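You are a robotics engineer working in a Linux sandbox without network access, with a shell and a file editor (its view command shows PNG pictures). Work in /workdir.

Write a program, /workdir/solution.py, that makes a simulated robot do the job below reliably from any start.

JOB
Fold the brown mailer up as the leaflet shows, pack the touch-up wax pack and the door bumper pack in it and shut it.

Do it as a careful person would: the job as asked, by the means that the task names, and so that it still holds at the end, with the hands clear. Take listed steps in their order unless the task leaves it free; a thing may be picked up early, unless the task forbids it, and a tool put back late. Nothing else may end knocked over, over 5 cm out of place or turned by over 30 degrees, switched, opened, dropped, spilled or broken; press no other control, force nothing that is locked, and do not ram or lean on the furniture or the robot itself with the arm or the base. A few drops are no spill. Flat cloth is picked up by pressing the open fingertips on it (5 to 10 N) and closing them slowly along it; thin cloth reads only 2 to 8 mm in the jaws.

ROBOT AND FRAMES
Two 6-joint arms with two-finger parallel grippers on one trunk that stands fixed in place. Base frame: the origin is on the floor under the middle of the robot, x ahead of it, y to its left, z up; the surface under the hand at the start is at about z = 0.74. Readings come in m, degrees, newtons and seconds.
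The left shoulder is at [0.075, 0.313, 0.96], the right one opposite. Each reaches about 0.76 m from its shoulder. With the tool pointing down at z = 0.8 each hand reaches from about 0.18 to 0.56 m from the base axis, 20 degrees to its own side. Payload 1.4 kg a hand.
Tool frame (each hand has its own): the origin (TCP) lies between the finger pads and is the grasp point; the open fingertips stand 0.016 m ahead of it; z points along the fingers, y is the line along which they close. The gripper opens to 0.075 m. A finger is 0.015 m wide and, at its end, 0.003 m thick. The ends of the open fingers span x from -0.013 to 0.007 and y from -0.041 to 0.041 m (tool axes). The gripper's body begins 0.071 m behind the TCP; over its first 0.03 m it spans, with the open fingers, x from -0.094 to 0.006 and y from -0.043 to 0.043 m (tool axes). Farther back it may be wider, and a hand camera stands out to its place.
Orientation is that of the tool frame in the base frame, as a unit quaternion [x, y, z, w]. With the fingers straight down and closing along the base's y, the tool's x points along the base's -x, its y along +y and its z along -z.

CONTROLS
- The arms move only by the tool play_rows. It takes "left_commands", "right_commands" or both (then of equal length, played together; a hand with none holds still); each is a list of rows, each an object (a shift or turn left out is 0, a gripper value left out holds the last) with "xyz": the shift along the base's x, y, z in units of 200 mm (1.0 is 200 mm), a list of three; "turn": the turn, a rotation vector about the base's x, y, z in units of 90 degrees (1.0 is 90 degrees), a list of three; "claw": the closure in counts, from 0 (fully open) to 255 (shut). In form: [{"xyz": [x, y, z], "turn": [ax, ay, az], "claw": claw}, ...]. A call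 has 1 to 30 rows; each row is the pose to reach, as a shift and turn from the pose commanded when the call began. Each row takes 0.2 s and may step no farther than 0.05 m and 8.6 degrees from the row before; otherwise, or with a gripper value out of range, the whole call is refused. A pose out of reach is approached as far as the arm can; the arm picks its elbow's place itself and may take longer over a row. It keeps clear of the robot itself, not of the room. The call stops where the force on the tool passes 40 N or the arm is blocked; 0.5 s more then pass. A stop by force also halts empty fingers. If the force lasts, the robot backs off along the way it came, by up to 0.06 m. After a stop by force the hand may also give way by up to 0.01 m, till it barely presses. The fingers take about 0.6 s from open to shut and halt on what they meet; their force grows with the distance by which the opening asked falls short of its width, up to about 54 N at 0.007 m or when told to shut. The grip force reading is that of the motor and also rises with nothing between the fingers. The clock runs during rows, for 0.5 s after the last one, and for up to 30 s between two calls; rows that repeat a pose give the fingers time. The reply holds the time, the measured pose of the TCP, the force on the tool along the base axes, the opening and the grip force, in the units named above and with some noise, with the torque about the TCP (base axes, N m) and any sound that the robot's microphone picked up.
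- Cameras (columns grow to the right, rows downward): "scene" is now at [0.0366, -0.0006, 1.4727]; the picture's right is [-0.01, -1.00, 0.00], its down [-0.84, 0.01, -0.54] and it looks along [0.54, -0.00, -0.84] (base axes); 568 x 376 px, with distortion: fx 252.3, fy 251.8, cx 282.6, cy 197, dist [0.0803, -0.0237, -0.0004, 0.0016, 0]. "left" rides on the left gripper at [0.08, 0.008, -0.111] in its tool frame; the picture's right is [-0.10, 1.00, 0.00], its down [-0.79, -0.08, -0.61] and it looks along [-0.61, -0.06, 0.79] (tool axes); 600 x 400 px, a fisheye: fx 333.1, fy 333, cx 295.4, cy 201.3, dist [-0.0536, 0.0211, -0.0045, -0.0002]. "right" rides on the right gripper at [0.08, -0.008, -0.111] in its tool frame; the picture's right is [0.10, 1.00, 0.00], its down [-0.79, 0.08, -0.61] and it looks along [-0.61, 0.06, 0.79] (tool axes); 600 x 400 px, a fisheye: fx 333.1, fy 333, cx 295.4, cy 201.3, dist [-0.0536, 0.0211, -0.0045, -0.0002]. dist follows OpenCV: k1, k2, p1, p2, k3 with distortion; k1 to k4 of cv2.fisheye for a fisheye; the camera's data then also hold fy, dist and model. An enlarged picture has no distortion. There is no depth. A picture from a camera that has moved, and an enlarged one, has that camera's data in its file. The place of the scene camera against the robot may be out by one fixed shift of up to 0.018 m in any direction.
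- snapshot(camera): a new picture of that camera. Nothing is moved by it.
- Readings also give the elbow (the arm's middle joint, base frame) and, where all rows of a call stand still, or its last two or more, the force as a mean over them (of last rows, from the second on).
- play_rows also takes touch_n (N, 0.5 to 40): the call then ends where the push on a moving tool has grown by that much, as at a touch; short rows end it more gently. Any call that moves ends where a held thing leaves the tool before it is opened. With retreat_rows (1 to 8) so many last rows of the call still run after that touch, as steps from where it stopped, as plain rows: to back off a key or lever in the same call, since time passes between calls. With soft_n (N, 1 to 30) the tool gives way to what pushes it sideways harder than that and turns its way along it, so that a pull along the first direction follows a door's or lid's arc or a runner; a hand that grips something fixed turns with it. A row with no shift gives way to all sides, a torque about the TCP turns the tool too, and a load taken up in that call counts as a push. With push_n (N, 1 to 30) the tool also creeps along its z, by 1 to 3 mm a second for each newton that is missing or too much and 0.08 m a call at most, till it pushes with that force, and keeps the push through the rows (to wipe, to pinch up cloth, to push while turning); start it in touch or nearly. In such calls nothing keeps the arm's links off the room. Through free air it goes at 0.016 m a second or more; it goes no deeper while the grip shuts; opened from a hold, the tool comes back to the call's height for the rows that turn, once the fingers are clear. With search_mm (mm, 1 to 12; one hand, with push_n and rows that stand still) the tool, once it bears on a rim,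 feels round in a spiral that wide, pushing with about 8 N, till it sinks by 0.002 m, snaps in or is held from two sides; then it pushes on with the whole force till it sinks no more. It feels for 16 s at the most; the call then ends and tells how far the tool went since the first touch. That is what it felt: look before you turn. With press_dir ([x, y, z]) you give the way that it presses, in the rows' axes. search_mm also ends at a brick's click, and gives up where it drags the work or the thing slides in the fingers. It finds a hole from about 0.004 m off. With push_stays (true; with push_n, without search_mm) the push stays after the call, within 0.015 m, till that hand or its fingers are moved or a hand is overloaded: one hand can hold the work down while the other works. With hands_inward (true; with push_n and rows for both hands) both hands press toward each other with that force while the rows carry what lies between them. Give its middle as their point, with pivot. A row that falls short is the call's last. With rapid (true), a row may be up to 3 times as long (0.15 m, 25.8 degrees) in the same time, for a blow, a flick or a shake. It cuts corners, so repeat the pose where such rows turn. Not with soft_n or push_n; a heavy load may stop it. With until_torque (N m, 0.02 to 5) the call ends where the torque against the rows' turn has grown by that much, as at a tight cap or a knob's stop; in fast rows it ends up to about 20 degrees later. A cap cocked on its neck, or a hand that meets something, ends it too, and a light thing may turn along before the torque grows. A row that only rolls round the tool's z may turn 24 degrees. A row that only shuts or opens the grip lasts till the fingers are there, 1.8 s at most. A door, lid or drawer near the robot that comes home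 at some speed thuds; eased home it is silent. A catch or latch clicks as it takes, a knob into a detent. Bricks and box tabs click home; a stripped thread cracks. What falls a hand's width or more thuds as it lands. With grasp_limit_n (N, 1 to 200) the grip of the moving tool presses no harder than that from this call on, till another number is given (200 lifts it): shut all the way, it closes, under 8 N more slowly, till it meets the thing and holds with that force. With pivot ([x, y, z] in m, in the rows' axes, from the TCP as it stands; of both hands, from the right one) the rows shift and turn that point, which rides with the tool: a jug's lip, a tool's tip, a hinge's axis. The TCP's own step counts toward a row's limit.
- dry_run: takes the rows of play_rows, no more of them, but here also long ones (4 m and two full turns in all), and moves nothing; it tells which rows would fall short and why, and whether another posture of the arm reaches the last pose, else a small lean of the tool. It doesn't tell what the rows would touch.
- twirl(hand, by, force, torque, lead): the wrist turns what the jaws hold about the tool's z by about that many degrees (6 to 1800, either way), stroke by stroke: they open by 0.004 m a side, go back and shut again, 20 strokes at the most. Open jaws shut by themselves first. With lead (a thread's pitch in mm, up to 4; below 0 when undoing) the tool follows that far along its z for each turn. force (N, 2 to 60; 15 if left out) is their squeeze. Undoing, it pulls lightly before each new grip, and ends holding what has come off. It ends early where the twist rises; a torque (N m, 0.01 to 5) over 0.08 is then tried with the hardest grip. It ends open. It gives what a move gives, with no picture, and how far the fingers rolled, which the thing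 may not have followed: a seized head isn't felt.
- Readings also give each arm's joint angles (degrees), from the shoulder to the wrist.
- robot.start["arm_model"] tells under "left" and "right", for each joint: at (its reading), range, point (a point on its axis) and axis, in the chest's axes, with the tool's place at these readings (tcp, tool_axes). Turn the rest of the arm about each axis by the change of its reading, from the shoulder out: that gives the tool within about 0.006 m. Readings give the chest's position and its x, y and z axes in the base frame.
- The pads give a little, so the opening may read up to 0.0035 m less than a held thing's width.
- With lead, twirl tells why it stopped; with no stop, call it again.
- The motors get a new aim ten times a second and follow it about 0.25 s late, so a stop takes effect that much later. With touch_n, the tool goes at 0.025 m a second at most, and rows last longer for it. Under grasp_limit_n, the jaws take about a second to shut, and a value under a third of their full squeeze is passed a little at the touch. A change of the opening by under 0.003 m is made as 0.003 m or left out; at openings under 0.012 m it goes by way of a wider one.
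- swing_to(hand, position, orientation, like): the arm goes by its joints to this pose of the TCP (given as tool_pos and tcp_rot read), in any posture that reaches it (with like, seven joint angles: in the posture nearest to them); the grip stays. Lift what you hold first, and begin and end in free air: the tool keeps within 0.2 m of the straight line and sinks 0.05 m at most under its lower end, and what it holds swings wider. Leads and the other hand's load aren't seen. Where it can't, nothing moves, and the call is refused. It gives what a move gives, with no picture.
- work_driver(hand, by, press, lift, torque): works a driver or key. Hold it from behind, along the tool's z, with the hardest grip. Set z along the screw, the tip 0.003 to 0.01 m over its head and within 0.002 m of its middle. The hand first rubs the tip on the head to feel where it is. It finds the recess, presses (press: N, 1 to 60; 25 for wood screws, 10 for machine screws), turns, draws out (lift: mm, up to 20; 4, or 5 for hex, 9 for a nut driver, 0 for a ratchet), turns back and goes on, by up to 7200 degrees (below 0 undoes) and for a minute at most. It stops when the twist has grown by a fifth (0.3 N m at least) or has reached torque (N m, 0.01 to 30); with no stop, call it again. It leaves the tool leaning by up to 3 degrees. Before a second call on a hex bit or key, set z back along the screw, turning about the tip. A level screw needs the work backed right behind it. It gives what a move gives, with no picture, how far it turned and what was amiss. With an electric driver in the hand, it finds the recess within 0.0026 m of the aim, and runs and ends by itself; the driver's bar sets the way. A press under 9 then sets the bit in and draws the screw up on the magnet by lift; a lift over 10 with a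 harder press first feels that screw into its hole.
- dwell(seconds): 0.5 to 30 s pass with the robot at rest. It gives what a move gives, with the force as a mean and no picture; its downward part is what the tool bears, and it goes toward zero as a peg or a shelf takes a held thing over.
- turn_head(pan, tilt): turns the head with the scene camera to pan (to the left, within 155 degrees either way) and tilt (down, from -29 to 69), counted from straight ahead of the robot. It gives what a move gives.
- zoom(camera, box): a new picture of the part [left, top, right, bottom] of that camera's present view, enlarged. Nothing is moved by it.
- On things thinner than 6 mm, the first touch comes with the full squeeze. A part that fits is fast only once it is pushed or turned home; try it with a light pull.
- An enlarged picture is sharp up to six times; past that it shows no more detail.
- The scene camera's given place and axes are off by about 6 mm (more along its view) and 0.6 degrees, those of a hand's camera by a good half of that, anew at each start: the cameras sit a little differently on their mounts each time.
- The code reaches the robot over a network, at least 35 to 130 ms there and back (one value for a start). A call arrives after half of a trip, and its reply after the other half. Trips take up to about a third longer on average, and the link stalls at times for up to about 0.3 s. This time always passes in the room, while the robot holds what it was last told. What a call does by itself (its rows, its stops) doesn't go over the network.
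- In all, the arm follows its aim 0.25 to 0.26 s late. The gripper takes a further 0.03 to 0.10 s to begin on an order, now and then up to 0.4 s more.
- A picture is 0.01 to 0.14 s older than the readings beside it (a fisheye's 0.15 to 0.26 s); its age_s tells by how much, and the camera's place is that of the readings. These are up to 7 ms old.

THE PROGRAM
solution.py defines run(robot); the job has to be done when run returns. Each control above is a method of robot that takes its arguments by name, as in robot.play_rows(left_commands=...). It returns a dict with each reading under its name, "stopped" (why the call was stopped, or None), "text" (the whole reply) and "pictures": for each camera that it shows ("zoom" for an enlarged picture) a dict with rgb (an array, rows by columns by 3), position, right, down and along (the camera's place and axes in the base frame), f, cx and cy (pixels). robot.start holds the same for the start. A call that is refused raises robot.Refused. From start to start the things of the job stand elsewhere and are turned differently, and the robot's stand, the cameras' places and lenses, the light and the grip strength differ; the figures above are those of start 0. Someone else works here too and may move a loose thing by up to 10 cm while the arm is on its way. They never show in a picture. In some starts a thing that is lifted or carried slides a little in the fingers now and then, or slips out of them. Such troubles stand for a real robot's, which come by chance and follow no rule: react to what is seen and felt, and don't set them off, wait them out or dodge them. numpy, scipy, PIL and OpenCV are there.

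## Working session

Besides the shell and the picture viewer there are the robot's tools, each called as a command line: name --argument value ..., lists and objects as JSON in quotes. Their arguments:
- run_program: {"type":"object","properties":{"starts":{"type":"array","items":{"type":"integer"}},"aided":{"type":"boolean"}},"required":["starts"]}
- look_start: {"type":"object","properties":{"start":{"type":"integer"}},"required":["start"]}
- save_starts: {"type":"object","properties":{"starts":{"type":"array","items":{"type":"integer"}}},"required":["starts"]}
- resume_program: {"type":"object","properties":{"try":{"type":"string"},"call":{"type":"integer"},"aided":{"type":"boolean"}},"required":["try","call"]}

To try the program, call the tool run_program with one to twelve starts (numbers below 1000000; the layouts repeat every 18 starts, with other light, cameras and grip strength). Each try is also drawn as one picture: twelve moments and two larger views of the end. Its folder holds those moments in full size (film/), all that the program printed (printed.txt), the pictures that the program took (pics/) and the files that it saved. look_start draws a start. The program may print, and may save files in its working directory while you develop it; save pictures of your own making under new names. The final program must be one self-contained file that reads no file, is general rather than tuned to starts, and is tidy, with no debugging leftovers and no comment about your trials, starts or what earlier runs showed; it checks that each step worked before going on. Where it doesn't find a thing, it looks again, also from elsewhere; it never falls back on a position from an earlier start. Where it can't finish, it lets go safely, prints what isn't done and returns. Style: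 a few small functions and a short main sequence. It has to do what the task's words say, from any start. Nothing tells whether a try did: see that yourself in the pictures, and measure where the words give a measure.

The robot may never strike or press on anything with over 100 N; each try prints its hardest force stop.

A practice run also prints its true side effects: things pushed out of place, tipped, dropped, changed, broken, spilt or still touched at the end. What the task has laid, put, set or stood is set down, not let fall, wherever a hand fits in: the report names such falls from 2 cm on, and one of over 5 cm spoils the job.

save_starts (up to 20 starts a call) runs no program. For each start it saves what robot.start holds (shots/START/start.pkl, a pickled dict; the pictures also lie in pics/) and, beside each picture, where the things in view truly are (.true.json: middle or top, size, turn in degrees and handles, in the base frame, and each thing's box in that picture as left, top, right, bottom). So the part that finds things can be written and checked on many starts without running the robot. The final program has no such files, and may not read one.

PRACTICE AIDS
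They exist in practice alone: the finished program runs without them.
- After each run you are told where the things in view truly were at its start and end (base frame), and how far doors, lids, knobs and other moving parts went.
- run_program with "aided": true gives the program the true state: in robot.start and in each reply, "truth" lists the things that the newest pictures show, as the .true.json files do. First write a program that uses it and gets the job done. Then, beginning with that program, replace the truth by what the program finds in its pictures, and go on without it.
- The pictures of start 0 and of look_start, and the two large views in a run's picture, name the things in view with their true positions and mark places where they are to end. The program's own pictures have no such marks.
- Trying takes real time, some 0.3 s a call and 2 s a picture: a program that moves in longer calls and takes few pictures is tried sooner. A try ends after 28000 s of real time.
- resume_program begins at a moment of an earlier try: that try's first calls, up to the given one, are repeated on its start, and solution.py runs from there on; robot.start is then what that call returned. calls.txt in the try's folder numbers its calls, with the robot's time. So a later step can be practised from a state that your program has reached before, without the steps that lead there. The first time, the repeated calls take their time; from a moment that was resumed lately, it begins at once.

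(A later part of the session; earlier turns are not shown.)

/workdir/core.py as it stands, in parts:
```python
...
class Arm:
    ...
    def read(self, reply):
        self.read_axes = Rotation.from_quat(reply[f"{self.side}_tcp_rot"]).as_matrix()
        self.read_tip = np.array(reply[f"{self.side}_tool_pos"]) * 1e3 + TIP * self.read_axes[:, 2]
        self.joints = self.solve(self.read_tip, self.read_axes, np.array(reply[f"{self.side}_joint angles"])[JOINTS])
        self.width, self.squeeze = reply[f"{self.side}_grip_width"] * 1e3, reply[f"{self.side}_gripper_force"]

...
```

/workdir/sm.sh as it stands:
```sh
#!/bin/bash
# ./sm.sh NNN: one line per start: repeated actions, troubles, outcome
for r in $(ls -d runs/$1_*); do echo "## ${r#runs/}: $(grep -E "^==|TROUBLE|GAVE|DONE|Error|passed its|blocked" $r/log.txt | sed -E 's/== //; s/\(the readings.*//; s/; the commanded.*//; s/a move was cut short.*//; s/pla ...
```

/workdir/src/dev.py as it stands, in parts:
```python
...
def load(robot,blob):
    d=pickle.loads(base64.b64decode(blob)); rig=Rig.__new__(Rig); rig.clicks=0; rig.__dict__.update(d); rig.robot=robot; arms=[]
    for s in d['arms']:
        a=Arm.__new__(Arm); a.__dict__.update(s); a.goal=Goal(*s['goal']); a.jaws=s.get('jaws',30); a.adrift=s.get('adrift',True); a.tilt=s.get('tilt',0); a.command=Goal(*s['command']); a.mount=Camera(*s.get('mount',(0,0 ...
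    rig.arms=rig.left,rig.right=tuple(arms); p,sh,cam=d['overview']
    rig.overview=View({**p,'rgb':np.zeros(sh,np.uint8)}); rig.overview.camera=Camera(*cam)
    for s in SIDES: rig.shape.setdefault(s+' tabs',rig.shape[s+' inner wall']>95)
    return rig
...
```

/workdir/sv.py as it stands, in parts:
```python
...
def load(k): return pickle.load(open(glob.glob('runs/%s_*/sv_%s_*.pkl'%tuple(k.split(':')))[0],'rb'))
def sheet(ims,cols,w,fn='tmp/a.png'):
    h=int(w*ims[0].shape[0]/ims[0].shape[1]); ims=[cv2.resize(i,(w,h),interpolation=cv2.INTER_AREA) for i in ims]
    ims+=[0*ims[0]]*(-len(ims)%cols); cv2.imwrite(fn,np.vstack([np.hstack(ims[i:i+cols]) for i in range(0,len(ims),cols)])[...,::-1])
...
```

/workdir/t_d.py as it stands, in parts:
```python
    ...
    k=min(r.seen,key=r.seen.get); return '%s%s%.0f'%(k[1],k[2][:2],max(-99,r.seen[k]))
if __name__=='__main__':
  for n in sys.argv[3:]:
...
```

run_program --starts '[0,1,2,7,8,10,11,13,15,16,17]' --aided true

```text
start 0: the program ran to its end; ended at 1035 s after 464 calls; force stops 0; side effects: none; picture: runs/108_start0/film.png
truly, at the start (base frame, m): brown mailer middle [0.442, 0.086, 0.741], turned -133.0 degrees; touch-up wax pack middle [0.494, 0.355, 0.749], turned 70.0 degrees; brown mailer inside top [0.445, 0.084, 0.743], turned -133.0 degrees; door bumper pack middle [0.508, -0.324, 0.749], turned -72.0 degrees; cabinet hinge carton middle [0.42, 0.83, 0.832], turned 180.0 degrees; black bar pull middle [0.581, 0.75, 0.825], turned -95.0 degrees; brown mailer left front ear middle [0.458, 0.229, 0.741], turned to -0.0 degrees (shut 90.0, open 0.0); cabinet face frame middle [0.082, 0.892, 0.834], turned -177.0 degrees
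truly, at the end (base frame, m): touch-up wax pack middle [0.371, 0.012, 0.752], turned -79.0 degrees; brown mailer left wall top middle [0.346, 0.095, 0.804], turned to 93.8 degrees (shut 90.0, open 0.0); brown mailer left outer wall middle [0.345, 0.099, 0.773], turned to 89.6 degrees (shut 90.0, open 0.0); brown mailer left inner wall middle [0.347, 0.092, 0.773], turned to 85.6 degrees (shut 90.0, open 0.0); brown mailer left lid wing middle [0.349, 0.088, 0.779], turned to 89.5 degrees (shut 90.0, open 0.0); brown mailer right wall top middle [0.382, -0.081, 0.805], turned to 90.3 degrees (shut 90.0, open 0.0); brown mailer right outer wall middle [0.383, -0.085, 0.773], turned to 89.6 degrees (shut 90.0, open 0.0); brown mailer right inner wall middle [0.381, -0.078, 0.773], turned to 89.1 degrees (shut 90.0, open 0.0); brown mailer right lid wing middle [0.382, -0.073, 0.779], turned to 89.1 degrees (shut 90.0, open 0.0)
truly, parts that move: brown mailer left front ear turns from 90 (shut) to 0 (open) degrees: -0 at the start, -12.1 to 148.9 on the way, 89.5 at the end; brown mailer front wall turns from 90 (shut) to 0 (open) degrees: 0 at the start, 0 to 140.7 on the way, 89.3 at the end; brown mailer left outer wall turns from 90 (shut) to 0 (open) degrees: -0 at the start, -0.1 to 90.4 on the way, 89.6 at the end; brown mailer left wall top turns from 90 (shut) to 0 (open) degrees: 0 at the start, -0.1 to 99.4 on the way, 93.8 at the end; brown mailer right front ear turns from 90 (shut) to 0 (open) degrees: -0 at the start, -12.1 to 148.2 on the way, 89.5 at the end; brown mailer left inner wall turns from 90 (shut) to 0 (open) degrees: 0 at the start, 0 to 104.2 on the way, 85.6 at the end; brown mailer right inner wall turns from 90 (shut) to 0 (open) degrees: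 0 at the start, 0 to 108.8 on the way, 89.1 at the end; brown mailer right lid wing turns from 90 (shut) to 0 (open) degrees: 0 at the start, -0.2 to 150.6 on the way, 89.1 at the end

start 1: the program ran to its end; ended at 1118 s after 487 calls; force stops 0; side effects: none; picture: runs/108_start1/film.png
truly, at the start (base frame, m): brown mailer middle [0.37, 0.027, 0.741], turned -140.0 degrees; touch-up wax pack middle [0.478, 0.242, 0.749], turned 40.0 degrees; brown mailer inside top [0.373, 0.024, 0.743], turned -140.0 degrees; door bumper pack middle [0.482, -0.433, 0.749], turned 128.0 degrees; brown mailer right back ear middle [0.337, -0.113, 0.741], turned to 0.0 degrees (shut 90.0, open 0.0); brown mailer right wall top middle [0.247, -0.075, 0.741], turned to 0.0 degrees (shut 90.0, open 0.0); brown mailer right inner wall middle [0.221, -0.097, 0.741], turned to 0.0 degrees (shut 90.0, open 0.0); brown mailer right outer wall middle [0.274, -0.053, 0.741], turned to -0.0 degrees (shut 90.0, open 0.0); brown mailer right lid wing middle [0.401, -0.175, 0.741], turned to 0.0 degrees (shut 90.0, open 0.0); brown mailer back wall middle [0.426, -0.041, 0.741], turned to -0.0 degrees (shut 90.0, open 0.0); brown mailer right front ear middle [0.226, 0.02, 0.741], turned to -0.0 degrees (shut 90.0, open 0.0); brown mailer lid middle [0.481, -0.107, 0.741], turned to -0.0 degrees (shut 90.0, open 0.0); brown mailer tuck flap middle [0.534, -0.171, 0.741], turned to -0.0 degrees (shut 90.0, open 0.0); brown mailer front wall middle [0.314, 0.094, 0.741], turned to 0.0 degrees (shut 90.0, open 0.0); brown mailer left back ear middle [0.514, 0.034, 0.741], turned to 0.0 degrees (shut 90.0, open 0.0); brown mailer left lid wing middle [0.563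, -0.04, 0.741], turned to 0.0 degrees (shut 90.0, open 0.0)
truly, at the end (base frame, m): brown mailer middle [0.368, 0.003, 0.741], turned -79.0 degrees; touch-up wax pack middle [0.371, 0.011, 0.752], turned -79.0 degrees; brown mailer left wall top middle [0.351, 0.092, 0.804], turned to 92.4 degrees (shut 90.0, open 0.0); brown mailer left outer wall middle [0.351, 0.095, 0.773], turned to 89.6 degrees (shut 90.0, open 0.0); brown mailer left inner wall middle [0.352, 0.088, 0.773], turned to 87.0 degrees (shut 90.0, open 0.0); brown mailer left lid wing middle [0.354, 0.083, 0.779], turned to 91.6 degrees (shut 90.0, open 0.0); brown mailer right wall top middle [0.385, -0.085, 0.805], turned to 82.5 degrees (shut 90.0, open 0.0); black bar pull middle [0.531, 0.7, 0.825], turned -95.0 degrees; cabinet hinge carton middle [0.37, 0.78, 0.832], turned 180.0 degrees; brown mailer right outer wall middle [0.386, -0.089, 0.773], turned to 89.6 degrees (shut 90.0, open 0.0); brown mailer right inner wall middle [0.384, -0.082, 0.774], turned to 96.8 degrees (shut 90.0, open 0.0); brown mailer right lid wing middle [0.385, -0.077, 0.779], turned to 90.7 degrees (shut 90.0, open 0.0); brown mailer right back ear middle [0.415, -0.079, 0.771], turned to 89.5 degrees (shut 90.0, open 0.0)
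truly, parts that move: brown mailer right back ear turns from 90 (shut) to 0 (open) degrees: 0 at the start, -8.2 to 146.1 on the way, 89.5 at the end; brown mailer right wall top turns from 90 (shut) to 0 (open) degrees: 0 at the start, -0.1 to 99.4 on the way, 82.5 at the end; brown mailer right inner wall turns from 90 (shut) to 0 (open) degrees: 0 at the start, 0 to 105.3 on the way, 96.8 at the end; brown mailer right outer wall turns from 90 (shut) to 0 (open) degrees: -0 at the start, -0 to 95.8 on the way, 89.6 at the end; brown mailer right lid wing turns from 90 (shut) to 0 (open) degrees: 0 at the start, -0.6 to 153.2 on the way, 90.7 at the end; brown mailer back wall turns from 90 (shut) to 0 (open) degrees: -0 at the start, -0 to 140.1 on the way, 90.9 at the end; brown mailer right front ear turns from 90 (shut) to 0 (open) degrees: -0 at the start, -5.2 to 147.2 on the way, 89.5 at the end; brown mailer lid turns from 90 (shut) to 0 (open) degrees: -0 at the start, -3.7 to 91.5 on the way, 91.5 at the end

start 2: the program ran to its end; ended at 1116 s after 504 calls; force stops 1, the hardest at 40 N; side effects: none; picture: runs/108_start2/film.png
truly, at the start (base frame, m): brown mailer middle [0.396, 0.117, 0.741], turned -86.0 degrees; touch-up wax pack middle [0.554, 0.341, 0.749], turned -168.0 degrees; brown mailer inside top [0.4, 0.117, 0.743], turned -86.0 degrees; door bumper pack middle [0.527, -0.211, 0.749], turned 29.0 degrees; brown mailer left inner wall middle [0.383, 0.31, 0.741], turned to 0.0 degrees (shut 90.0, open 0.0); brown mailer left wall top middle [0.385, 0.276, 0.741], turned to 0.0 degrees (shut 90.0, open 0.0); brown mailer left front ear middle [0.302, 0.226, 0.741], turned to -0.0 degrees (shut 90.0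, open 0.0); brown mailer left outer wall middle [0.387, 0.241, 0.741], turned to -0.0 degrees (shut 90.0, open 0.0); brown mailer right inner wall middle [0.408, -0.077, 0.741], turned to 0.0 degrees (shut 90.0, open 0.0); brown mailer right wall top middle [0.406, -0.043, 0.741], turned to 0.0 degrees (shut 90.0, open 0.0)
truly, at the end (base frame, m): brown mailer middle [0.362, -0.005, 0.741], turned -80.0 degrees; touch-up wax pack middle [0.367, 0.003, 0.752], turned 100.0 degrees; brown mailer left wall top middle [0.346, 0.084, 0.804], turned to 92.1 degrees (shut 90.0, open 0.0); brown mailer left outer wall middle [0.345, 0.087, 0.773], turned to 89.6 degrees (shut 90.0, open 0.0); brown mailer left inner wall middle [0.346, 0.08, 0.773], turned to 87.3 degrees (shut 90.0, open 0.0); brown mailer left lid wing middle [0.348, 0.076, 0.779], turned to 90.9 degrees (shut 90.0, open 0.0); brown mailer right wall top middle [0.378, -0.094, 0.805], turned to 81.3 degrees (shut 90.0, open 0.0); brown mailer right outer wall middle [0.379, -0.097, 0.773], turned to 89.6 degrees (shut 90.0, open 0.0); brown mailer right inner wall middle [0.377, -0.09, 0.775], turned to 98.0 degrees (shut 90.0, open 0.0); brown mailer right lid wing middle [0.378, -0.085, 0.779], turned to 90.4 degrees (shut 90.0, open 0.0)
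truly, parts that move: brown mailer left inner wall turns from 90 (shut) to 0 (open) degrees: 0 at the start, 0 to 87.4 on the way, 87.3 at the end; brown mailer left wall top turns from 90 (shut) to 0 (open) degrees: 0 at the start, -0.1 to 99.4 on the way, 92.1 at the end; brown mailer left front ear turns from 90 (shut) to 0 (open) degrees: -0 at the start, -12.3 to 148.4 on the way, 89.5 at the end; brown mailer left outer wall turns from 90 (shut) to 0 (open) degrees: -0 at the start, -0 to 90.4 on the way, 89.6 at the end; brown mailer right inner wall turns from 90 (shut) to 0 (open) degrees: 0 at the start, 0 to 109.9 on the way, 98 at the end; brown mailer right wall top turns from 90 (shut) to 0 (open) degrees: 0 at the start, -0.1 to 93 on the way, 81.3 at the end; brown mailer left back ear turns from 90 (shut) to 0 (open) degrees: 0 at the start, -7.8 to 147.2 on the way, 89.5 at the end; brown mailer front wall turns from 90 (shut) to 0 (open) degrees: 0 at the start, 0 to 140.8 on the way, 89.3 at the end

start 7: the program ran to its end; ended at 1051 s after 481 calls; force stops 0; side effects: none; picture: runs/108_start7/film.png
truly, at the start (base frame, m): brown mailer middle [0.441, 0.05, 0.741], turned -98.0 degrees; touch-up wax pack middle [0.524, 0.394, 0.749], turned 113.0 degrees; brown mailer inside top [0.445, 0.049, 0.743], turned -98.0 degrees; door bumper pack middle [0.547, -0.296, 0.749], turned -129.0 degrees; brown mailer left front ear middle [0.37, 0.175, 0.741], turned to -0.0 degrees (shut 90.0, open 0.0); brown mailer left outer wall middle [0.458, 0.174, 0.741], turned to -0.0 degrees (shut 90.0, open 0.0); brown mailer left wall top middle [0.462, 0.208, 0.741], turned to 0.0 degrees (shut 90.0, open 0.0); brown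 mailer left inner wall middle [0.467, 0.242, 0.741], turned to 0.0 degrees (shut 90.0, open 0.0); brown mailer front wall middle [0.354, 0.062, 0.741], turned to 0.0 degrees (shut 90.0, open 0.0); brown mailer left back ear middle [0.542, 0.152, 0.741], turned to 0.0 degrees (shut 90.0, open 0.0); brown mailer back wall middle [0.528, 0.038, 0.741], turned to -0.0 degrees (shut 90.0, open 0.0); brown mailer right front ear middle [0.339, -0.052, 0.741], turned to -0.0 degrees (shut 90.0, open 0.0); brown mailer right outer wall middle [0.424, -0.074, 0.741], turned to -0.0 degrees (shut 90.0, open 0.0); brown mailer left lid wing middle [0.628, 0.13, 0.741], turned to 0.0 degrees (shut 90.0, open 0.0); brown mailer right wall top middle [0.419, -0.109, 0.741], turned to 0.0 degrees (shut 90.0, open 0.0); brown mailer right back ear middle [0.511, -0.076, 0.741], turned to 0.0 degrees (shut 90.0, open 0.0)
truly, at the end (base frame, m): brown mailer middle [0.353, 0.01, 0.741], turned -77.0 degrees; touch-up wax pack middle [0.359, 0.019, 0.752], turned 103.0 degrees; door bumper pack middle [0.361, 0.002, 0.77], turned -77.0 degrees; brown mailer left wall top middle [0.333, 0.097, 0.805], turned to 89.0 degrees (shut 90.0, open 0.0); brown mailer left outer wall middle [0.332, 0.101, 0.773], turned to 89.6 degrees (shut 90.0, open 0.0); brown mailer left inner wall middle [0.334, 0.094, 0.774], turned to 90.3 degrees (shut 90.0, open 0.0); brown mailer left lid wing middle [0.336, 0.09, 0.779], turned to 89.6 degrees (shut 90.0, open 0.0); brown mailer right wall top middle [0.373, -0.078, 0.805], turned to 80.4 degrees (shut 90.0, open 0.0); brown mailer right front ear middle [0.342, -0.085, 0.772], turned to 89.5 degrees (shut 90.0, open 0.0); brown mailer right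 outer wall middle [0.374, -0.082, 0.773], turned to 89.6 degrees (shut 90.0, open 0.0); brown mailer right inner wall middle [0.373, -0.075, 0.775], turned to 98.8 degrees (shut 90.0, open 0.0); brown mailer right lid wing middle [0.373, -0.07, 0.779], turned to 89.1 degrees (shut 90.0, open 0.0)
truly, parts that move: brown mailer left front ear turns from 90 (shut) to 0 (open) degrees: -0 at the start, -10.7 to 145.5 on the way, 89.5 at the end; brown mailer left outer wall turns from 90 (shut) to 0 (open) degrees: -0 at the start, -0.1 to 90.4 on the way, 89.6 at the end; brown mailer left wall top turns from 90 (shut) to 0 (open) degrees: 0 at the start, -0.1 to 98.6 on the way, 89 at the end; brown mailer left inner wall turns from 90 (shut) to 0 (open) degrees: 0 at the start, 0 to 109 on the way, 90.3 at the end; brown mailer front wall turns from 90 (shut) to 0 (open) degrees: 0 at the start, 0 to 140.1 on the way, 89.4 at the end; brown mailer left back ear turns from 90 (shut) to 0 (open) degrees: 0 at the start, -7.6 to 142.8 on the way, 89.5 at the end; brown mailer back wall turns from 90 (shut) to 0 (open) degrees: -0 at the start, -0 to 139.8 on the way, 91 at the end; brown mailer right front ear turns from 90 (shut) to 0 (open) degrees: -0 at the start, -10.7 to 147.6 on the way, 89.5 at the end

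start 8: the program ran to its end; ended at 1171 s after 538 calls; force stops 0; side effects: none; picture: runs/108_start8/film.png
truly, at the start (base frame, m): brown mailer middle [0.453, -0.1, 0.741], turned -120.0 degrees; touch-up wax pack middle [0.571, 0.252, 0.749], turned -66.0 degrees; brown mailer inside top [0.457, -0.102, 0.743], turned -120.0 degrees; door bumper pack middle [0.568, -0.398, 0.749], turned -104.0 degrees; brown mailer right inner wall middle [0.357, -0.268, 0.741], turned to 0.0 degrees (shut 90.0, open 0.0); brown mailer right wall top middle [0.374, -0.239, 0.741], turned to 0.0 degrees (shut 90.0, open 0.0); brown mailer right outer wall middle [0.391, -0.208, 0.741], turned to -0.0 degrees (shut 90.0, open 0.0); brown mailer right back ear middle [0.471, -0.243, 0.741], turned to 0.0 degrees (shut 90.0, open 0.0); brown mailer right front ear middle [0.321, -0.157, 0.741], turned to -0.0 degrees (shut 90.0, open 0.0); cabinet hinge carton middle [0.47, 0.78, 0.832], turned 180.0 degrees
truly, at the end (base frame, m): brown mailer middle [0.365, 0.007, 0.741], turned -76.0 degrees; touch-up wax pack middle [0.369, 0.017, 0.752], turned -76.0 degrees; brown mailer left wall top middle [0.343, 0.095, 0.804], turned to 92.2 degrees (shut 90.0, open 0.0); brown mailer left outer wall middle [0.342, 0.098, 0.773], turned to 89.6 degrees (shut 90.0, open 0.0); brown mailer left inner wall middle [0.344, 0.091, 0.773], turned to 87.1 degrees (shut 90.0, open 0.0); brown mailer left lid wing middle [0.346, 0.087, 0.779], turned to 89.2 degrees (shut 90.0, open 0.0); brown mailer right wall top middle [0.388, -0.08, 0.804], turned to 91.9 degrees (shut 90.0, open 0.0); brown mailer right outer wall middle [0.388, -0.084, 0.773],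 turned to 89.6 degrees (shut 90.0, open 0.0); brown mailer right inner wall middle [0.387, -0.077, 0.773], turned to 87.4 degrees (shut 90.0, open 0.0); brown mailer right lid wing middle [0.387, -0.072, 0.779], turned to 89.1 degrees (shut 90.0, open 0.0); brown mailer right back ear middle [0.418, -0.073, 0.771], turned to 89.5 degrees (shut 90.0, open 0.0); cabinet hinge carton middle [0.47, 0.78, 0.832], turned 180.0 degrees
truly, parts that move: brown mailer right inner wall turns from 90 (shut) to 0 (open) degrees: 0 at the start, 0 to 110.1 on the way, 87.4 at the end; brown mailer right wall top turns from 90 (shut) to 0 (open) degrees: 0 at the start, -0.1 to 99.3 on the way, 91.9 at the end; brown mailer right outer wall turns from 90 (shut) to 0 (open) degrees: -0 at the start, -0 to 94.9 on the way, 89.6 at the end; brown mailer right back ear turns from 90 (shut) to 0 (open) degrees: 0 at the start, -9 to 146.5 on the way, 89.5 at the end; brown mailer right front ear turns from 90 (shut) to 0 (open) degrees: -0 at the start, -9 to 146.7 on the way, 89.5 at the end; brown mailer right lid wing turns from 90 (shut) to 0 (open) degrees: 0 at the start, -1 to 150.4 on the way, 89.1 at the end; brown mailer back wall turns from 90 (shut) to 0 (open) degrees: -0 at the start, -0 to 140.5 on the way, 90.9 at the end; brown mailer front wall turns from 90 (shut) to 0 (open) degrees: 0 at the start, 0 to 139.2 on the way, 89.4 at the end
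stow_pack: a move was cut short (out of reach)
stow_pack: a move was cut short (out of reach)
stow_pack: a move was cut short (out of reach)

start 10: the program ran to its end; ended at 1085 s after 485 calls; force stops 0; side effects: none; picture: runs/108_start10/film.png
truly, at the start (base frame, m): brown mailer middle [0.417, 0.057, 0.741], turned -63.0 degrees; touch-up wax pack middle [0.502, 0.408, 0.749], turned -34.0 degrees; brown mailer inside top [0.42, 0.059, 0.743], turned -63.0 degrees; door bumper pack middle [0.56, -0.247, 0.749], turned -110.0 degrees; brown mailer left wall top middle [0.343, 0.199, 0.741], turned to 0.0 degrees (shut 90.0, open 0.0); brown mailer left outer wall middle [0.359, 0.168, 0.741], turned to -0.0 degrees (shut 90.0, open 0.0); brown mailer left inner wall middle [0.327, 0.229, 0.741], turned to 0.0 degrees (shut 90.0, open 0.0); brown mailer left back ear middle [0.441, 0.199, 0.741], turned to 0.0 degrees (shut 90.0, open 0.0); brown mailer left front ear middle [0.287, 0.119, 0.741], turned to -0.0 degrees (shut 90.0, open 0.0); brown mailer left lid wing middle [0.523, 0.231, 0.741], turned to 0.0 degrees (shut 90.0, open 0.0); brown mailer back wall middle [0.495, 0.097, 0.741], turned to -0.0 degrees (shut 90.0, open 0.0); brown mailer front wall middle [0.339, 0.017, 0.741], turned to 0.0 degrees (shut 90.0, open 0.0); brown mailer lid middle [0.571, 0.137, 0.741], turned to -0.0 degrees (shut 90.0, open 0.0); brown mailer right back ear middle [0.546, -0.005, 0.741], turned to 0.0 degrees (shut 90.0, open 0.0); brown mailer tuck flap middle [0.645, 0.175, 0.741], turned to -0.0 degrees (shut 90.0, open 0.0); brown mailer right outer wall middle [0.474, -0.054, 0.741], turned to -0.0 degrees (shut 90.0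, open 0.0)
truly, at the end (base frame, m): brown mailer middle [0.36, 0.007, 0.741], turned -76.0 degrees; touch-up wax pack middle [0.363, 0.014, 0.752], turned -75.0 degrees; door bumper pack middle [0.367, 0.001, 0.77], turned -76.0 degrees; brown mailer left wall top middle [0.338, 0.095, 0.804], turned to 90.9 degrees (shut 90.0, open 0.0); brown mailer left outer wall middle [0.337, 0.098, 0.773], turned to 89.6 degrees (shut 90.0, open 0.0); brown mailer left inner wall middle [0.339, 0.091, 0.773], turned to 88.5 degrees (shut 90.0, open 0.0); brown mailer left lid wing middle [0.341, 0.087, 0.779], turned to 90.9 degrees (shut 90.0, open 0.0); brown mailer right wall top middle [0.381, -0.08, 0.804], turned to 91.1 degrees (shut 90.0, open 0.0); brown mailer right front ear middle [0.351, -0.088, 0.772], turned to 89.5 degrees (shut 90.0, open 0.0); brown mailer right outer wall middle [0.382, -0.084, 0.773], turned to 89.6 degrees (shut 90.0, open 0.0); brown mailer right inner wall middle [0.381, -0.077, 0.773], turned to 88.2 degrees (shut 90.0, open 0.0); brown mailer right lid wing middle [0.381, -0.073, 0.779], turned to 89.0 degrees (shut 90.0, open 0.0); brown mailer right back ear middle [0.411, -0.073, 0.771], turned to 89.5 degrees (shut 90.0, open 0.0)
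truly, parts that move: brown mailer left wall top turns from 90 (shut) to 0 (open) degrees: 0 at the start, -0.1 to 99.1 on the way, 90.9 at the end; brown mailer left outer wall turns from 90 (shut) to 0 (open) degrees: -0 at the start, -0.1 to 90.4 on the way, 89.6 at the end; brown mailer left inner wall turns from 90 (shut) to 0 (open) degrees: 0 at the start, 0 to 104.9 on the way, 88.5 at the end; brown mailer left back ear turns from 90 (shut) to 0 (open) degrees: 0 at the start, -7.6 to 142.7 on the way, 89.5 at the end; brown mailer left front ear turns from 90 (shut) to 0 (open) degrees: -0 at the start, -12.1 to 147.2 on the way, 89.5 at the end; brown mailer left lid wing turns from 90 (shut) to 0 (open) degrees: 0 at the start, 0 to 153.5 on the way, 90.9 at the end; brown mailer back wall turns from 90 (shut) to 0 (open) degrees: -0 at the start, -0 to 139.8 on the way, 91 at the end; brown mailer front wall turns from 90 (shut) to 0 (open) degrees: 0 at the start, 0 to 140.7 on the way, 89.4 at the end

start 11: the program ran to its end; ended at 1136 s after 505 calls; force stops 1, the hardest at 41 N; side effects: none; picture: runs/108_start11/film.png
truly, at the start (base frame, m): brown mailer middle [0.404, -0.057, 0.741], turned -54.0 degrees; touch-up wax pack middle [0.473, 0.249, 0.749], turned 162.0 degrees; brown mailer inside top [0.407, -0.055, 0.743], turned -54.0 degrees; door bumper pack middle [0.513, -0.408, 0.749], turned 157.0 degrees; black bar pull middle [0.531, 0.65, 0.825], turned -95.0 degrees; cabinet hinge carton middle [0.37, 0.73, 0.832], turned 180.0 degrees; brown mailer right front ear middle [0.402, -0.201, 0.741], turned to -0.0 degrees (shut 90.0, open 0.0); brown mailer left lid wing middle [0.482, 0.131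, 0.741], turned to 0.0 degrees (shut 90.0, open 0.0); brown mailer left inner wall middle [0.289, 0.099, 0.741], turned to 0.0 degrees (shut 90.0, open 0.0)
truly, at the end (base frame, m): brown mailer middle [0.371, 0.02, 0.741], turned -75.0 degrees; touch-up wax pack middle [0.376, 0.031, 0.752], turned 106.0 degrees; cabinet hinge carton middle [0.37, 0.73, 0.832], turned 180.0 degrees; black bar pull middle [0.531, 0.65, 0.825], turned -95.0 degrees; brown mailer left wall top middle [0.348, 0.107, 0.805], turned to 90.1 degrees (shut 90.0, open 0.0); brown mailer left outer wall middle [0.347, 0.11, 0.773], turned to 89.6 degrees (shut 90.0, open 0.0); brown mailer left inner wall middle [0.349, 0.103, 0.774], turned to 89.3 degrees (shut 90.0, open 0.0); brown mailer left lid wing middle [0.351, 0.098, 0.779], turned to 93.3 degrees (shut 90.0, open 0.0); brown mailer right wall top middle [0.395, -0.067, 0.805], turned to 80.4 degrees (shut 90.0, open 0.0); brown mailer right outer wall middle [0.396, -0.07, 0.773], turned to 89.6 degrees (shut 90.0, open 0.0); brown mailer right inner wall middle [0.394, -0.063, 0.775], turned to 98.9 degrees (shut 90.0, open 0.0); brown mailer right lid wing middle [0.394, -0.058, 0.779], turned to 90.9 degrees (shut 90.0, open 0.0); brown mailer right back ear middle [0.425, -0.059, 0.771], turned to 89.5 degrees (shut 90.0, open 0.0)
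truly, parts that move: brown mailer right front ear turns from 90 (shut) to 0 (open) degrees: -0 at the start, -6.5 to 147.8 on the way, 89.5 at the end; brown mailer left lid wing turns from 90 (shut) to 0 (open) degrees: 0 at the start, 0 to 157.3 on the way, 93.3 at the end; brown mailer left inner wall turns from 90 (shut) to 0 (open) degrees: 0 at the start, 0 to 89.3 on the way, 89.3 at the end; brown mailer front wall turns from 90 (shut) to 0 (open) degrees: 0 at the start, 0 to 138.1 on the way, 89.3 at the end; brown mailer right inner wall turns from 90 (shut) to 0 (open) degrees: 0 at the start, 0 to 112.1 on the way, 98.9 at the end; brown mailer right wall top turns from 90 (shut) to 0 (open) degrees: 0 at the start, -0.1 to 99.4 on the way, 80.4 at the end; brown mailer right outer wall turns from 90 (shut) to 0 (open) degrees: -0 at the start, -0.4 to 97.3 on the way, 89.6 at the end; brown mailer left wall top turns from 90 (shut) to 0 (open) degrees: 0 at the start, -0.1 to 99.4 on the way, 90.1 at the end

start 13: the program ran to its end; ended at 1080 s after 497 calls; force stops 0; side effects: none; picture: runs/108_start13/film.png
truly, at the start (base frame, m): brown mailer middle [0.36, -0.082, 0.741], turned -80.0 degrees; touch-up wax pack middle [0.491, 0.249, 0.749], turned 37.0 degrees; brown mailer inside top [0.364, -0.081, 0.743], turned -80.0 degrees; door bumper pack middle [0.507, -0.299, 0.749], turned 75.0 degrees; brown mailer right inner wall middle [0.392, -0.273, 0.741], turned to 0.0 degrees (shut 90.0, open 0.0); brown mailer right front ear middle [0.294, -0.21, 0.741], turned to -0.0 degrees (shut 90.0, open 0.0); brown mailer left inner wall middle [0.328, 0.109, 0.741], turned to 0.0 degrees (shut 90.0, open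 0.0); brown mailer right wall top middle [0.386, -0.24, 0.741], turned to 0.0 degrees (shut 90.0, open 0.0); brown mailer right outer wall middle [0.381, -0.205, 0.741], turned to -0.0 degrees (shut 90.0, open 0.0); black bar pull middle [0.531, 0.75, 0.825], turned -95.0 degrees; brown mailer left wall top middle [0.333, 0.076, 0.741], turned to 0.0 degrees (shut 90.0, open 0.0); cabinet hinge carton middle [0.37, 0.83, 0.832], turned 180.0 degrees; brown mailer left outer wall middle [0.339, 0.041, 0.741], turned to -0.0 degrees (shut 90.0, open 0.0)
truly, at the end (base frame, m): brown mailer middle [0.364, 0.004, 0.741], turned -76.0 degrees; touch-up wax pack middle [0.366, 0.016, 0.752], turned -78.0 degrees; brown mailer left wall top middle [0.342, 0.091, 0.804], turned to 93.7 degrees (shut 90.0, open 0.0); brown mailer left outer wall middle [0.341, 0.094, 0.773], turned to 89.6 degrees (shut 90.0, open 0.0); brown mailer left inner wall middle [0.343, 0.087, 0.773], turned to 85.6 degrees (shut 90.0, open 0.0); brown mailer left lid wing middle [0.345, 0.083, 0.779], turned to 90.4 degrees (shut 90.0, open 0.0); brown mailer right wall top middle [0.385, -0.084, 0.805], turned to 83.8 degrees (shut 90.0, open 0.0); brown mailer right outer wall middle [0.386, -0.087, 0.773], turned to 89.6 degrees (shut 90.0, open 0.0); brown mailer right inner wall middle [0.384, -0.08, 0.774], turned to 95.6 degrees (shut 90.0, open 0.0); brown mailer right lid wing middle [0.384, -0.076, 0.779], turned to 90.7 degrees (shut 90.0, open 0.0); brown mailer right back ear middle [0.415, -0.077, 0.771], turned to 89.5 degrees (shut 90.0, open 0.0); black bar pull middle [0.531, 0.75, 0.825], turned -95.0 degrees; cabinet hinge carton middle [0.37, 0.83, 0.832], turned 180.0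 degrees
truly, parts that move: brown mailer right inner wall turns from 90 (shut) to 0 (open) degrees: 0 at the start, 0 to 109 on the way, 95.6 at the end; brown mailer right front ear turns from 90 (shut) to 0 (open) degrees: -0 at the start, -12 to 145.8 on the way, 89.5 at the end; brown mailer left inner wall turns from 90 (shut) to 0 (open) degrees: 0 at the start, 0 to 108.8 on the way, 85.6 at the end; brown mailer right wall top turns from 90 (shut) to 0 (open) degrees: 0 at the start, -0.1 to 98.8 on the way, 83.8 at the end; brown mailer right outer wall turns from 90 (shut) to 0 (open) degrees: -0 at the start, -0.1 to 94.8 on the way, 89.6 at the end; brown mailer left wall top turns from 90 (shut) to 0 (open) degrees: 0 at the start, -0.1 to 99.2 on the way, 93.7 at the end; brown mailer left outer wall turns from 90 (shut) to 0 (open) degrees: -0 at the start, -0 to 90.4 on the way, 89.6 at the end; brown mailer right back ear turns from 90 (shut) to 0 (open) degrees: 0 at the start, -4.7 to 146.3 on the way, 89.5 at the end

start 15: the program ran to its end; ended at 1124 s after 500 calls; force stops 0; side effects: none; picture: runs/108_start15/film.png
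truly, at the start (base frame, m): brown mailer middle [0.444, -0.122, 0.741], turned -93.0 degrees; touch-up wax pack middle [0.457, 0.304, 0.749], turned -124.0 degrees; brown mailer inside top [0.448, -0.122, 0.743], turned -93.0 degrees; door bumper pack middle [0.457, -0.43, 0.749], turned 15.0 degrees; brown mailer right inner wall middle [0.433, -0.315, 0.741], turned to 0.0 degrees (shut 90.0, open 0.0); brown mailer right front ear middle [0.351, -0.232, 0.741], turned to -0.0 degrees (shut 90.0, open 0.0); black bar pull middle [0.531, 0.7, 0.825], turned -95.0 degrees; brown mailer right wall top middle [0.435, -0.281, 0.741], turned to 0.0 degrees (shut 90.0, open 0.0); cabinet hinge carton middle [0.37, 0.78, 0.832], turned 180.0 degrees; brown mailer right outer wall middle [0.437, -0.246, 0.741], turned to -0.0 degrees (shut 90.0, open 0.0)
truly, at the end (base frame, m): brown mailer middle [0.353, 0.012, 0.741], turned -76.0 degrees; touch-up wax pack middle [0.357, 0.023, 0.752], turned 104.0 degrees; brown mailer left wall top middle [0.331, 0.1, 0.804], turned to 93.8 degrees (shut 90.0, open 0.0); brown mailer left outer wall middle [0.33, 0.103, 0.773], turned to 89.6 degrees (shut 90.0, open 0.0); brown mailer left inner wall middle [0.332, 0.096, 0.773], turned to 85.6 degrees (shut 90.0, open 0.0); brown mailer left lid wing middle [0.334, 0.092, 0.779], turned to 89.4 degrees (shut 90.0, open 0.0); brown mailer right wall top middle [0.376, -0.075, 0.805], turned to 85.2 degrees (shut 90.0, open 0.0); cabinet hinge carton middle [0.37, 0.78, 0.832], turned 180.0 degrees; brown mailer right outer wall middle [0.376, -0.078, 0.773], turned to 89.6 degrees (shut 90.0, open 0.0); black bar pull middle [0.531, 0.7, 0.825], turned -95.0 degrees;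 brown mailer right inner wall middle [0.375, -0.071, 0.774], turned to 94.1 degrees (shut 90.0, open 0.0); brown mailer right lid wing middle [0.375, -0.067, 0.779], turned to 89.1 degrees (shut 90.0, open 0.0); brown mailer right back ear middle [0.406, -0.067, 0.771], turned to 89.5 degrees (shut 90.0, open 0.0)
truly, parts that move: brown mailer right inner wall turns from 90 (shut) to 0 (open) degrees: 0 at the start, 0 to 110.4 on the way, 94.1 at the end; brown mailer right front ear turns from 90 (shut) to 0 (open) degrees: -0 at the start, -12.8 to 149.2 on the way, 89.5 at the end; brown mailer right wall top turns from 90 (shut) to 0 (open) degrees: 0 at the start, -0.1 to 85.7 on the way, 85.2 at the end; brown mailer right outer wall turns from 90 (shut) to 0 (open) degrees: -0 at the start, -0.8 to 94.8 on the way, 89.6 at the end; brown mailer right back ear turns from 90 (shut) to 0 (open) degrees: 0 at the start, -6.3 to 146.5 on the way, 89.5 at the end; brown mailer front wall turns from 90 (shut) to 0 (open) degrees: 0 at the start, 0 to 141.1 on the way, 89.3 at the end; brown mailer left inner wall turns from 90 (shut) to 0 (open) degrees: 0 at the start, 0 to 101.6 on the way, 85.6 at the end; brown mailer left wall top turns from 90 (shut) to 0 (open) degrees: 0 at the start, -0.1 to 99.1 on the way, 93.8 at the end
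clear_pack: the touch-up wax pack is not in the fingers

start 16: the program ran to its end; ended at 129 s after 89 calls; force stops 0; side effects: none; picture: runs/108_start16/film.png
truly, at the start (base frame, m): brown mailer middle [0.43, 0.034, 0.741], turned -126.0 degrees; touch-up wax pack middle [0.526, 0.365, 0.749], turned 117.0 degrees; brown mailer inside top [0.433, 0.032, 0.743], turned -126.0 degrees; door bumper pack middle [0.553, -0.285, 0.749], turned -56.0 degrees; brown mailer front wall middle [0.359, 0.085, 0.741], turned to 0.0 degrees (shut 90.0, open 0.0); brown mailer left front ear middle [0.427, 0.178, 0.741], turned to -0.0 degrees (shut 90.0, open 0.0); brown mailer right front ear middle [0.293, -0.009, 0.741], turned to -0.0 degrees (shut 90.0, open 0.0); brown mailer left outer wall middle [0.503, 0.136, 0.741], turned to -0.0 degrees (shut 90.0, open 0.0); brown mailer right outer wall middle [0.358, -0.067, 0.741], turned to -0.0 degrees (shut 90.0, open 0.0); brown mailer left wall top middle [0.523, 0.165, 0.741], turned to 0.0 degrees (shut 90.0, open 0.0); brown mailer right wall top middle [0.337, -0.096, 0.741], turned to 0.0 degrees (shut 90.0, open 0.0); brown mailer back wall middle [0.502, -0.017, 0.741], turned to -0.0 degrees (shut 90.0, open 0.0); brown mailer left inner wall middle [0.543, 0.192, 0.741], turned to 0.0 degrees (shut 90.0, open 0.0); brown mailer right inner wall middle [0.317, -0.123, 0.741], turned to 0.0 degrees (shut 90.0, open 0.0); brown mailer left back ear middle [0.568, 0.078, 0.741], turned to 0.0 degrees (shut 90.0, open 0.0); brown mailer right back ear middle [0.434, -0.109, 0.741], turned to 0.0 degrees (shut 90.0, open 0.0)
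truly, at the end (base frame, m): brown mailer middle [0.43, 0.034, 0.741], turned -126.0 degrees; touch-up wax pack middle [0.526, 0.365, 0.749], turned 117.0 degrees; brown mailer inside top [0.433, 0.032, 0.743], turned -126.0 degrees; door bumper pack middle [0.399, -0.367, 0.749], turned 1.0 degrees; brown mailer left front ear middle [0.427, 0.178, 0.741], turned to -0.0 degrees (shut 90.0, open 0.0); brown mailer right inner wall middle [0.317, -0.123, 0.741], turned to 0.0 degrees (shut 90.0, open 0.0); brown mailer right wall top middle [0.337, -0.096, 0.741], turned to 0.0 degrees (shut 90.0, open 0.0); brown mailer right back ear middle [0.434, -0.109, 0.741], turned to 0.0 degrees (shut 90.0, open 0.0); brown mailer front wall middle [0.359, 0.085, 0.741], turned to 0.0 degrees (shut 90.0, open 0.0); brown mailer right lid wing middle [0.511, -0.153, 0.741], turned to 0.0 degrees (shut 90.0, open 0.0); brown mailer left inner wall middle [0.543, 0.192, 0.741], turned to 0.0 degrees (shut 90.0, open 0.0); brown mailer left wall top middle [0.523, 0.165, 0.741], turned to 0.0 degrees (shut 90.0, open 0.0); brown mailer right outer wall middle [0.358, -0.067, 0.741], turned to -0.0 degrees (shut 90.0, open 0.0); brown mailer left outer wall middle [0.503, 0.136, 0.741], turned to -0.0 degrees (shut 90.0, open 0.0)
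truly, parts that move: brown mailer front wall turns from 90 (shut) to 0 (open) degrees: 0 at the start, 0 to 0 on the way, 0 at the end; brown mailer left front ear turns from 90 (shut) to 0 (open) degrees: -0 at the start, -0 to -0 on the way, -0 at the end; brown mailer right front ear turns from 90 (shut) to 0 (open) degrees: -0 at the start, -0 to -0 on the way, -0 at the end; brown mailer left outer wall turns from 90 (shut) to 0 (open) degrees: -0 at the start, -0 to -0 on the way, -0 at the end; brown mailer right outer wall turns from 90 (shut) to 0 (open) degrees: -0 at the start, -0 to -0 on the way, -0 at the end; brown mailer left wall top turns from 90 (shut) to 0 (open) degrees: 0 at the start, 0 to 0 on the way, 0 at the end; brown mailer right wall top turns from 90 (shut) to 0 (open) degrees: 0 at the start, 0 to 0 on the way, 0 at the end; brown mailer back wall turns from 90 (shut) to 0 (open) degrees: -0 at the start, -0 to -0 on the way, -0 at the end
slide: a move was cut short (out of reach)

start 17: the program ran to its end; ended at 1035 s after 476 calls; force stops 1, the hardest at 40 N; side effects: none; picture: runs/108_start17/film.png
truly, at the start (base frame, m): brown mailer middle [0.351, -0.031, 0.741], turned -122.0 degrees; touch-up wax pack middle [0.446, 0.342, 0.749], turned -149.0 degrees; brown mailer inside top [0.355, -0.033, 0.743], turned -122.0 degrees; door bumper pack middle [0.493, -0.341, 0.749], turned -170.0 degrees; brown mailer left front ear middle [0.339, 0.112, 0.741], turned to -0.0 degrees (shut 90.0, open 0.0); brown mailer front wall middle [0.277, 0.016, 0.741], turned to 0.0 degrees (shut 90.0, open 0.0); brown mailer left outer wall middle [0.418, 0.075, 0.741], turned to -0.0 degrees (shut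 90.0, open 0.0); brown mailer left wall top middle [0.436, 0.104, 0.741], turned to 0.0 degrees (shut 90.0, open 0.0); brown mailer left inner wall middle [0.455, 0.133, 0.741], turned to 0.0 degrees (shut 90.0, open 0.0); brown mailer left back ear middle [0.486, 0.02, 0.741], turned to 0.0 degrees (shut 90.0, open 0.0); brown mailer right front ear middle [0.217, -0.082, 0.741], turned to -0.0 degrees (shut 90.0, open 0.0); brown mailer back wall middle [0.426, -0.078, 0.741], turned to -0.0 degrees (shut 90.0, open 0.0); brown mailer right outer wall middle [0.285, -0.137, 0.741], turned to -0.0 degrees (shut 90.0, open 0.0); brown mailer right inner wall middle [0.248, -0.196, 0.741], turned to 0.0 degrees (shut 90.0, open 0.0); brown mailer left lid wing middle [0.555, -0.035, 0.741], turned to 0.0 degrees (shut 90.0, open 0.0); brown mailer right wall top middle [0.266, -0.167, 0.741], turned to 0.0 degrees (shut 90.0, open 0.0)
truly, at the end (base frame, m): brown mailer middle [0.366, 0.005, 0.741], turned -76.0 degrees; touch-up wax pack middle [0.37, 0.013, 0.752], turned 103.0 degrees; brown mailer left wall top middle [0.344, 0.093, 0.804], turned to 92.6 degrees (shut 90.0, open 0.0); brown mailer left outer wall middle [0.344, 0.096, 0.773], turned to 89.6 degrees (shut 90.0, open 0.0); brown mailer left inner wall middle [0.345, 0.089, 0.773], turned to 86.7 degrees (shut 90.0, open 0.0); brown mailer left lid wing middle [0.348, 0.085, 0.779], turned to 90.6 degrees (shut 90.0, open 0.0); brown mailer right wall top middle [0.388, -0.083, 0.805], turned to 86.4 degrees (shut 90.0, open 0.0); brown mailer right outer wall middle [0.388, -0.086, 0.773], turned to 89.6 degrees (shut 90.0, open 0.0); brown mailer right inner wall middle [0.387, -0.079, 0.774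], turned to 92.9 degrees (shut 90.0, open 0.0); brown mailer right lid wing middle [0.387, -0.075, 0.779], turned to 89.1 degrees (shut 90.0, open 0.0); black bar pull middle [0.531, 0.75, 0.825], turned -95.0 degrees; cabinet hinge carton middle [0.37, 0.83, 0.832], turned 180.0 degrees
truly, parts that move: brown mailer left front ear turns from 90 (shut) to 0 (open) degrees: -0 at the start, -14.3 to 147.7 on the way, 89.5 at the end; brown mailer front wall turns from 90 (shut) to 0 (open) degrees: 0 at the start, 0 to 141.8 on the way, 89.3 at the end; brown mailer left outer wall turns from 90 (shut) to 0 (open) degrees: -0 at the start, -0 to 90.4 on the way, 89.6 at the end; brown mailer left wall top turns from 90 (shut) to 0 (open) degrees: 0 at the start, -0.1 to 99.5 on the way, 92.6 at the end; brown mailer left inner wall turns from 90 (shut) to 0 (open) degrees: 0 at the start, 0 to 107.3 on the way, 86.7 at the end; brown mailer left back ear turns from 90 (shut) to 0 (open) degrees: 0 at the start, -5.5 to 144.5 on the way, 89.5 at the end; brown mailer right front ear turns from 90 (shut) to 0 (open) degrees: -0 at the start, -14.3 to 147.8 on the way, 89.5 at the end; brown mailer back wall turns from 90 (shut) to 0 (open) degrees: -0 at the start, -0 to 138.4 on the way, 90.9 at the end
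stow_pack: the touch-up wax pack is not in the fingers
```

```bash
cd /workdir; mkdir -p old/v108; cp src/*.py old/v108/; W=2000 ./sm.sh 108 | sed -E 's/[0-9]+_(slide|carry|lift|bend|crack|clear_.|fold_ears_.|raise_.|fold_wing_.|fold_tuck)/\1/g' | cut -c1-520; tail -14 runs/108_start16/log.txt | cut -c1-260
```

```text
## 108_start0: slide slide lift bend slide crack slide bend fold_ears_r fold_ears_l raise_r 250_roll_r raise_l 311_roll_l carry 348_stow_t 366_stow_d fold_wing_l fold_wing_r carry fold_tuck 445_shut DONE 
## 108_start1: clear_t slide slide lift bend slide slide crack slide bend carry fold_ears_r fold_ears_l raise_r 275_roll_r raise_l 334_roll_l carry 371_stow_t 389_stow_d fold_wing_l fold_wing_r carry fold_tuck 468_shut DONE 
## 108_start10: clear_d slide slide lift bend slide crack slide bend fold_ears_r fold_ears_l raise_r 267_roll_r raise_l 328_roll_l carry 368_stow_t 386_stow_d fold_wing_l fold_wing_r carry fold_tuck 466_shut DONE 
## 108_start11: clear_t slide slide lift bend slide crack slide bend carry fold_ears_r fold_ears_l raise_r 272_roll_r 295  23 (right hand):  41 N  304_roll_r raise_l 359_roll_l carry 388_stow_t 406_stow_d fold_wing_l fold_wing_r carry fold_tuck 486_shut DONE 
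## 108_start13: clear_t clear_d slide lift bend slide crack slide bend fold_ears_r fold_ears_l raise_r 275_roll_r raise_l 340_roll_l carry 381_stow_t 399_stow_d fold_wing_l fold_wing_r carry fold_tuck 478_shut DONE 
## 108_start15: clear_t TROUBLE the touch-up wax pack is not in the fingers clear_t slide slide lift bend slide crack slide bend carry fold_ears_r fold_ears_l raise_r 286_roll_r raise_l 347_roll_l carry 384_stow_t 402_stow_d fold_wing_l fold_wing_r carry fold_tuck 481_shut DONE 
## 108_start16: clear_d slide TROUBLE  GAVE UP the mailer's shape can't be made out 
## 108_start17: slide lift bend slide crack slide bend fold_ears_r fold_ears_l raise_r 243_roll_r raise_l 307_roll_l 332  3 (left hand):  40 N  carry 345_stow_t TROUBLE the touch-up wax pack is not in the fingers 360_stow_t 378_stow_d fold_wing_l fold_wing_r carry fold_tuck 457_shut DONE 
## 108_start2: clear_d slide slide lift bend slide crack slide bend fold_ears_r fold_ears_l raise_r 266_roll_r 289  22 (right hand):  40 N  298_roll_r carry raise_l 358_roll_l carry 387_stow_t 405_stow_d fold_wing_l fold_wing_r carry fold_tuck 485_shut DONE 
## 108_start7: clear_d slide slide lift bend slide crack slide bend fold_ears_r fold_ears_l raise_r 264_roll_r raise_l 323_roll_l carry 364_stow_t 382_stow_d fold_wing_l fold_wing_r carry fold_tuck 462_shut DONE 
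## 108_start8: clear_t slide slide lift bend slide crack slide bend carry fold_ears_r fold_ears_l raise_r 270_roll_r raise_l 331_roll_l carry 371_stow_t 389_stow_d TROUBLE  404_stow_d TROUBLE  417_stow_d TROUBLE  440_stow_d fold_wing_l fold_wing_r carry fold_tuck 519_shut DONE 
63 carried g8 r tip -282.0 187.6 12.9 err 0.7 1.8 -4.8 rot 0.4 -0.2 0.1 F -8 -5 -2 w 51.3
64 carried g7 r tip -205.7 346.0 32.9 err 1.4 1.7 -2.1 rot 0.6 -0.3 -0.1 F -4 -4 -3 w 51.3
71 SV 417 30 144 d(-0 +0 +0.0) ag 0.12 0.12
  pack_in door bumper pack 
  pack_in door bumper pack 378.9 -368.6 749.0 0 2.6
  pack_in door bumper pack 378.7 -368.5 749.0 0 2.2
== 074_slide
75 play_rows None ached as far as the arm can: row 18 (row 18: the arm would meet the other arm; short by 0.012 m and 0.0 degrees)', 'right hand out of reach, approached as far as the arm can: row 18 (row 18: the arm would meet the other arm; short by 0.023 m 
TROUBLE a move was cut short (out of reach)
76 play_rows None ['right hand out of reach, approached as far as the arm can: row 1 (row 1: the arm would meet the other arm; short by 0.032 m and 5.0 degrees)']
77 play_rows None ['right hand out of reach, approached as far as the arm can: row 1 (row 1: the arm would meet the other arm; short by 0.031 m and 6.0 degrees)']
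78 play_rows None ['right hand out of reach, approached as far as the arm can: row 1 (row 1: the arm would meet the other arm; short by 0.033 m and 6.0 degrees)']
87 SV 417 30 144 d(-0 +0 +0.0) ag 0.11 -0.13
GAVE UP the mailer's shape can't be made out
```

```bash
cd /workdir; head -8 runs/108_start16/log.txt | cut -c1-250; ls runs/108_start16/pics | head -12; ls runs/108_start16; for k in 0 1 2 7 8 10 11 13 15 17; do grep -m1 SV runs/108_start$k/log.txt | sed 's/.*ag/ag/' | tr '\n' ' '; grep -m1 trust runs/108_start$k/log.txt | cut -c1-70; done
```

```text
51 SV 418 30 144  ag 0.12
trust 0.2 0.5 0.6 0.6 0.6 0.6 0.7 0.8 moved 0.1 0.0 -0.0 offs 1.2 -2.5 1.4 -0.0 1.1 1.5 | -1.0 -1.9 1.4 1.5 -0.9 -1.4
51 cal TRUE 430 34 -36  
  pack_in touch-up wax pack 517.7 358.2 749.0 116 4.4
  pack_in touch-up wax pack 517.4 357.9 749.0 116 2.5
  pack_in door bumper pack 
  pack_in door bumper pack 532.5 -288.9 749.0 122 3.2
  pack_in door bumper pack 532.3 -289.9 749.0 122 2.2
000_left.json
000_left.png
000_right.json
000_right.png
000_scene.json
000_scene.png
006_scene.json
006_scene.png
007_zoom.json
007_zoom.png
008_zoom.json
008_zoom.png
calls.txt
ck_056_clear_pack_d.pkl
ck_074_slide.pkl
film
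film.png
log.txt
pics
printed.txt
rec.pkl
solution.py
sv_051.pkl
sv_071.pkl
sv_087.pkl
ag 0.18 trust 0.2 0.3 0.4 0.5 0.6 0.7 0.7 0.8 moved 0.1 0.0 -0.0 offs -0.2 -2.
ag 0.16 trust 0.6 0.7 0.8 0.9 0.9 0.9 0.9 1.0 moved -0.0 -0.0 -0.0 offs -0.6 -
ag 0.19 trust 0.2 0.3 0.5 0.6 0.7 0.7 0.8 0.8 moved 0.1 -0.0 0.0 offs -1.1 -2.
ag 0.23 trust 0.5 0.6 0.7 0.7 0.8 0.8 0.9 0.9 moved 0.1 -0.0 -0.0 offs 0.4 -2.
ag 0.25 trust 0.6 0.7 0.8 0.8 0.8 0.8 0.9 0.9 moved 0.1 -0.1 0.0 offs -0.3 -2.
ag 0.19 trust 0.1 0.5 0.6 0.6 0.6 0.6 0.7 0.8 moved 0.1 0.1 0.0 offs -0.1 -2.2
ag 0.19 trust 0.4 0.6 0.7 0.7 0.7 0.7 0.8 0.8 moved 0.0 0.1 -0.0 offs 3.0 -2.0
ag 0.16 trust 0.7 0.7 0.7 0.8 0.8 0.8 0.9 0.9 moved -0.0 0.1 0.0 offs -1.0 -2.
ag 0.22 trust 0.6 0.7 0.8 0.8 0.9 0.9 0.9 0.9 moved 0.1 0.1 -0.0 offs 0.6 -2.1
ag 0.21 trust 0.5 0.7 0.7 0.7 0.7 0.7 0.8 0.8 moved 0.1 0.1 0.0 offs -0.6 -2.0
```

```bash
cd /workdir; cat > t_r.py <<'E'
import json,sys,glob,os
from core import *
import core
for n in 'show','log','peek': setattr(core,n,lambda *a,**k:None)
def pic(f):
    j=json.load(open(f.replace('.png','.json'))); j['rgb']=cv2.imread(f)[...,::-1].copy(); return j
if __name__=='__main__':
    a=cv2.imread('runs/108_start16/pics/007_zoom.png'); b=cv2.imread('runs/108_start16/pics/008_zoom.png'); print(a.shape,b.shape, open('runs/108_start16/pics/007_zoom.json').read()[:600])
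    cv2.imwrite('tmp/a.png',np.hstack([cv2.resize(i,(640,424),interpolation=cv2.INTER_AREA) for i in (a,b)]))
E
python3 t_r.py
```

```text
(377, 568, 3) (377, 568, 3) {"position": [0.0294, -0.0001, 1.4662], "right": [-0.0001, -1.0, 0.0], "down": [-0.8832, 0.0001, -0.469], "along": [0.469, -0.0001, -0.8832], "f": 592.5, "cx": 284.7, "cy": 176.3, "age_s": 0.026}
```

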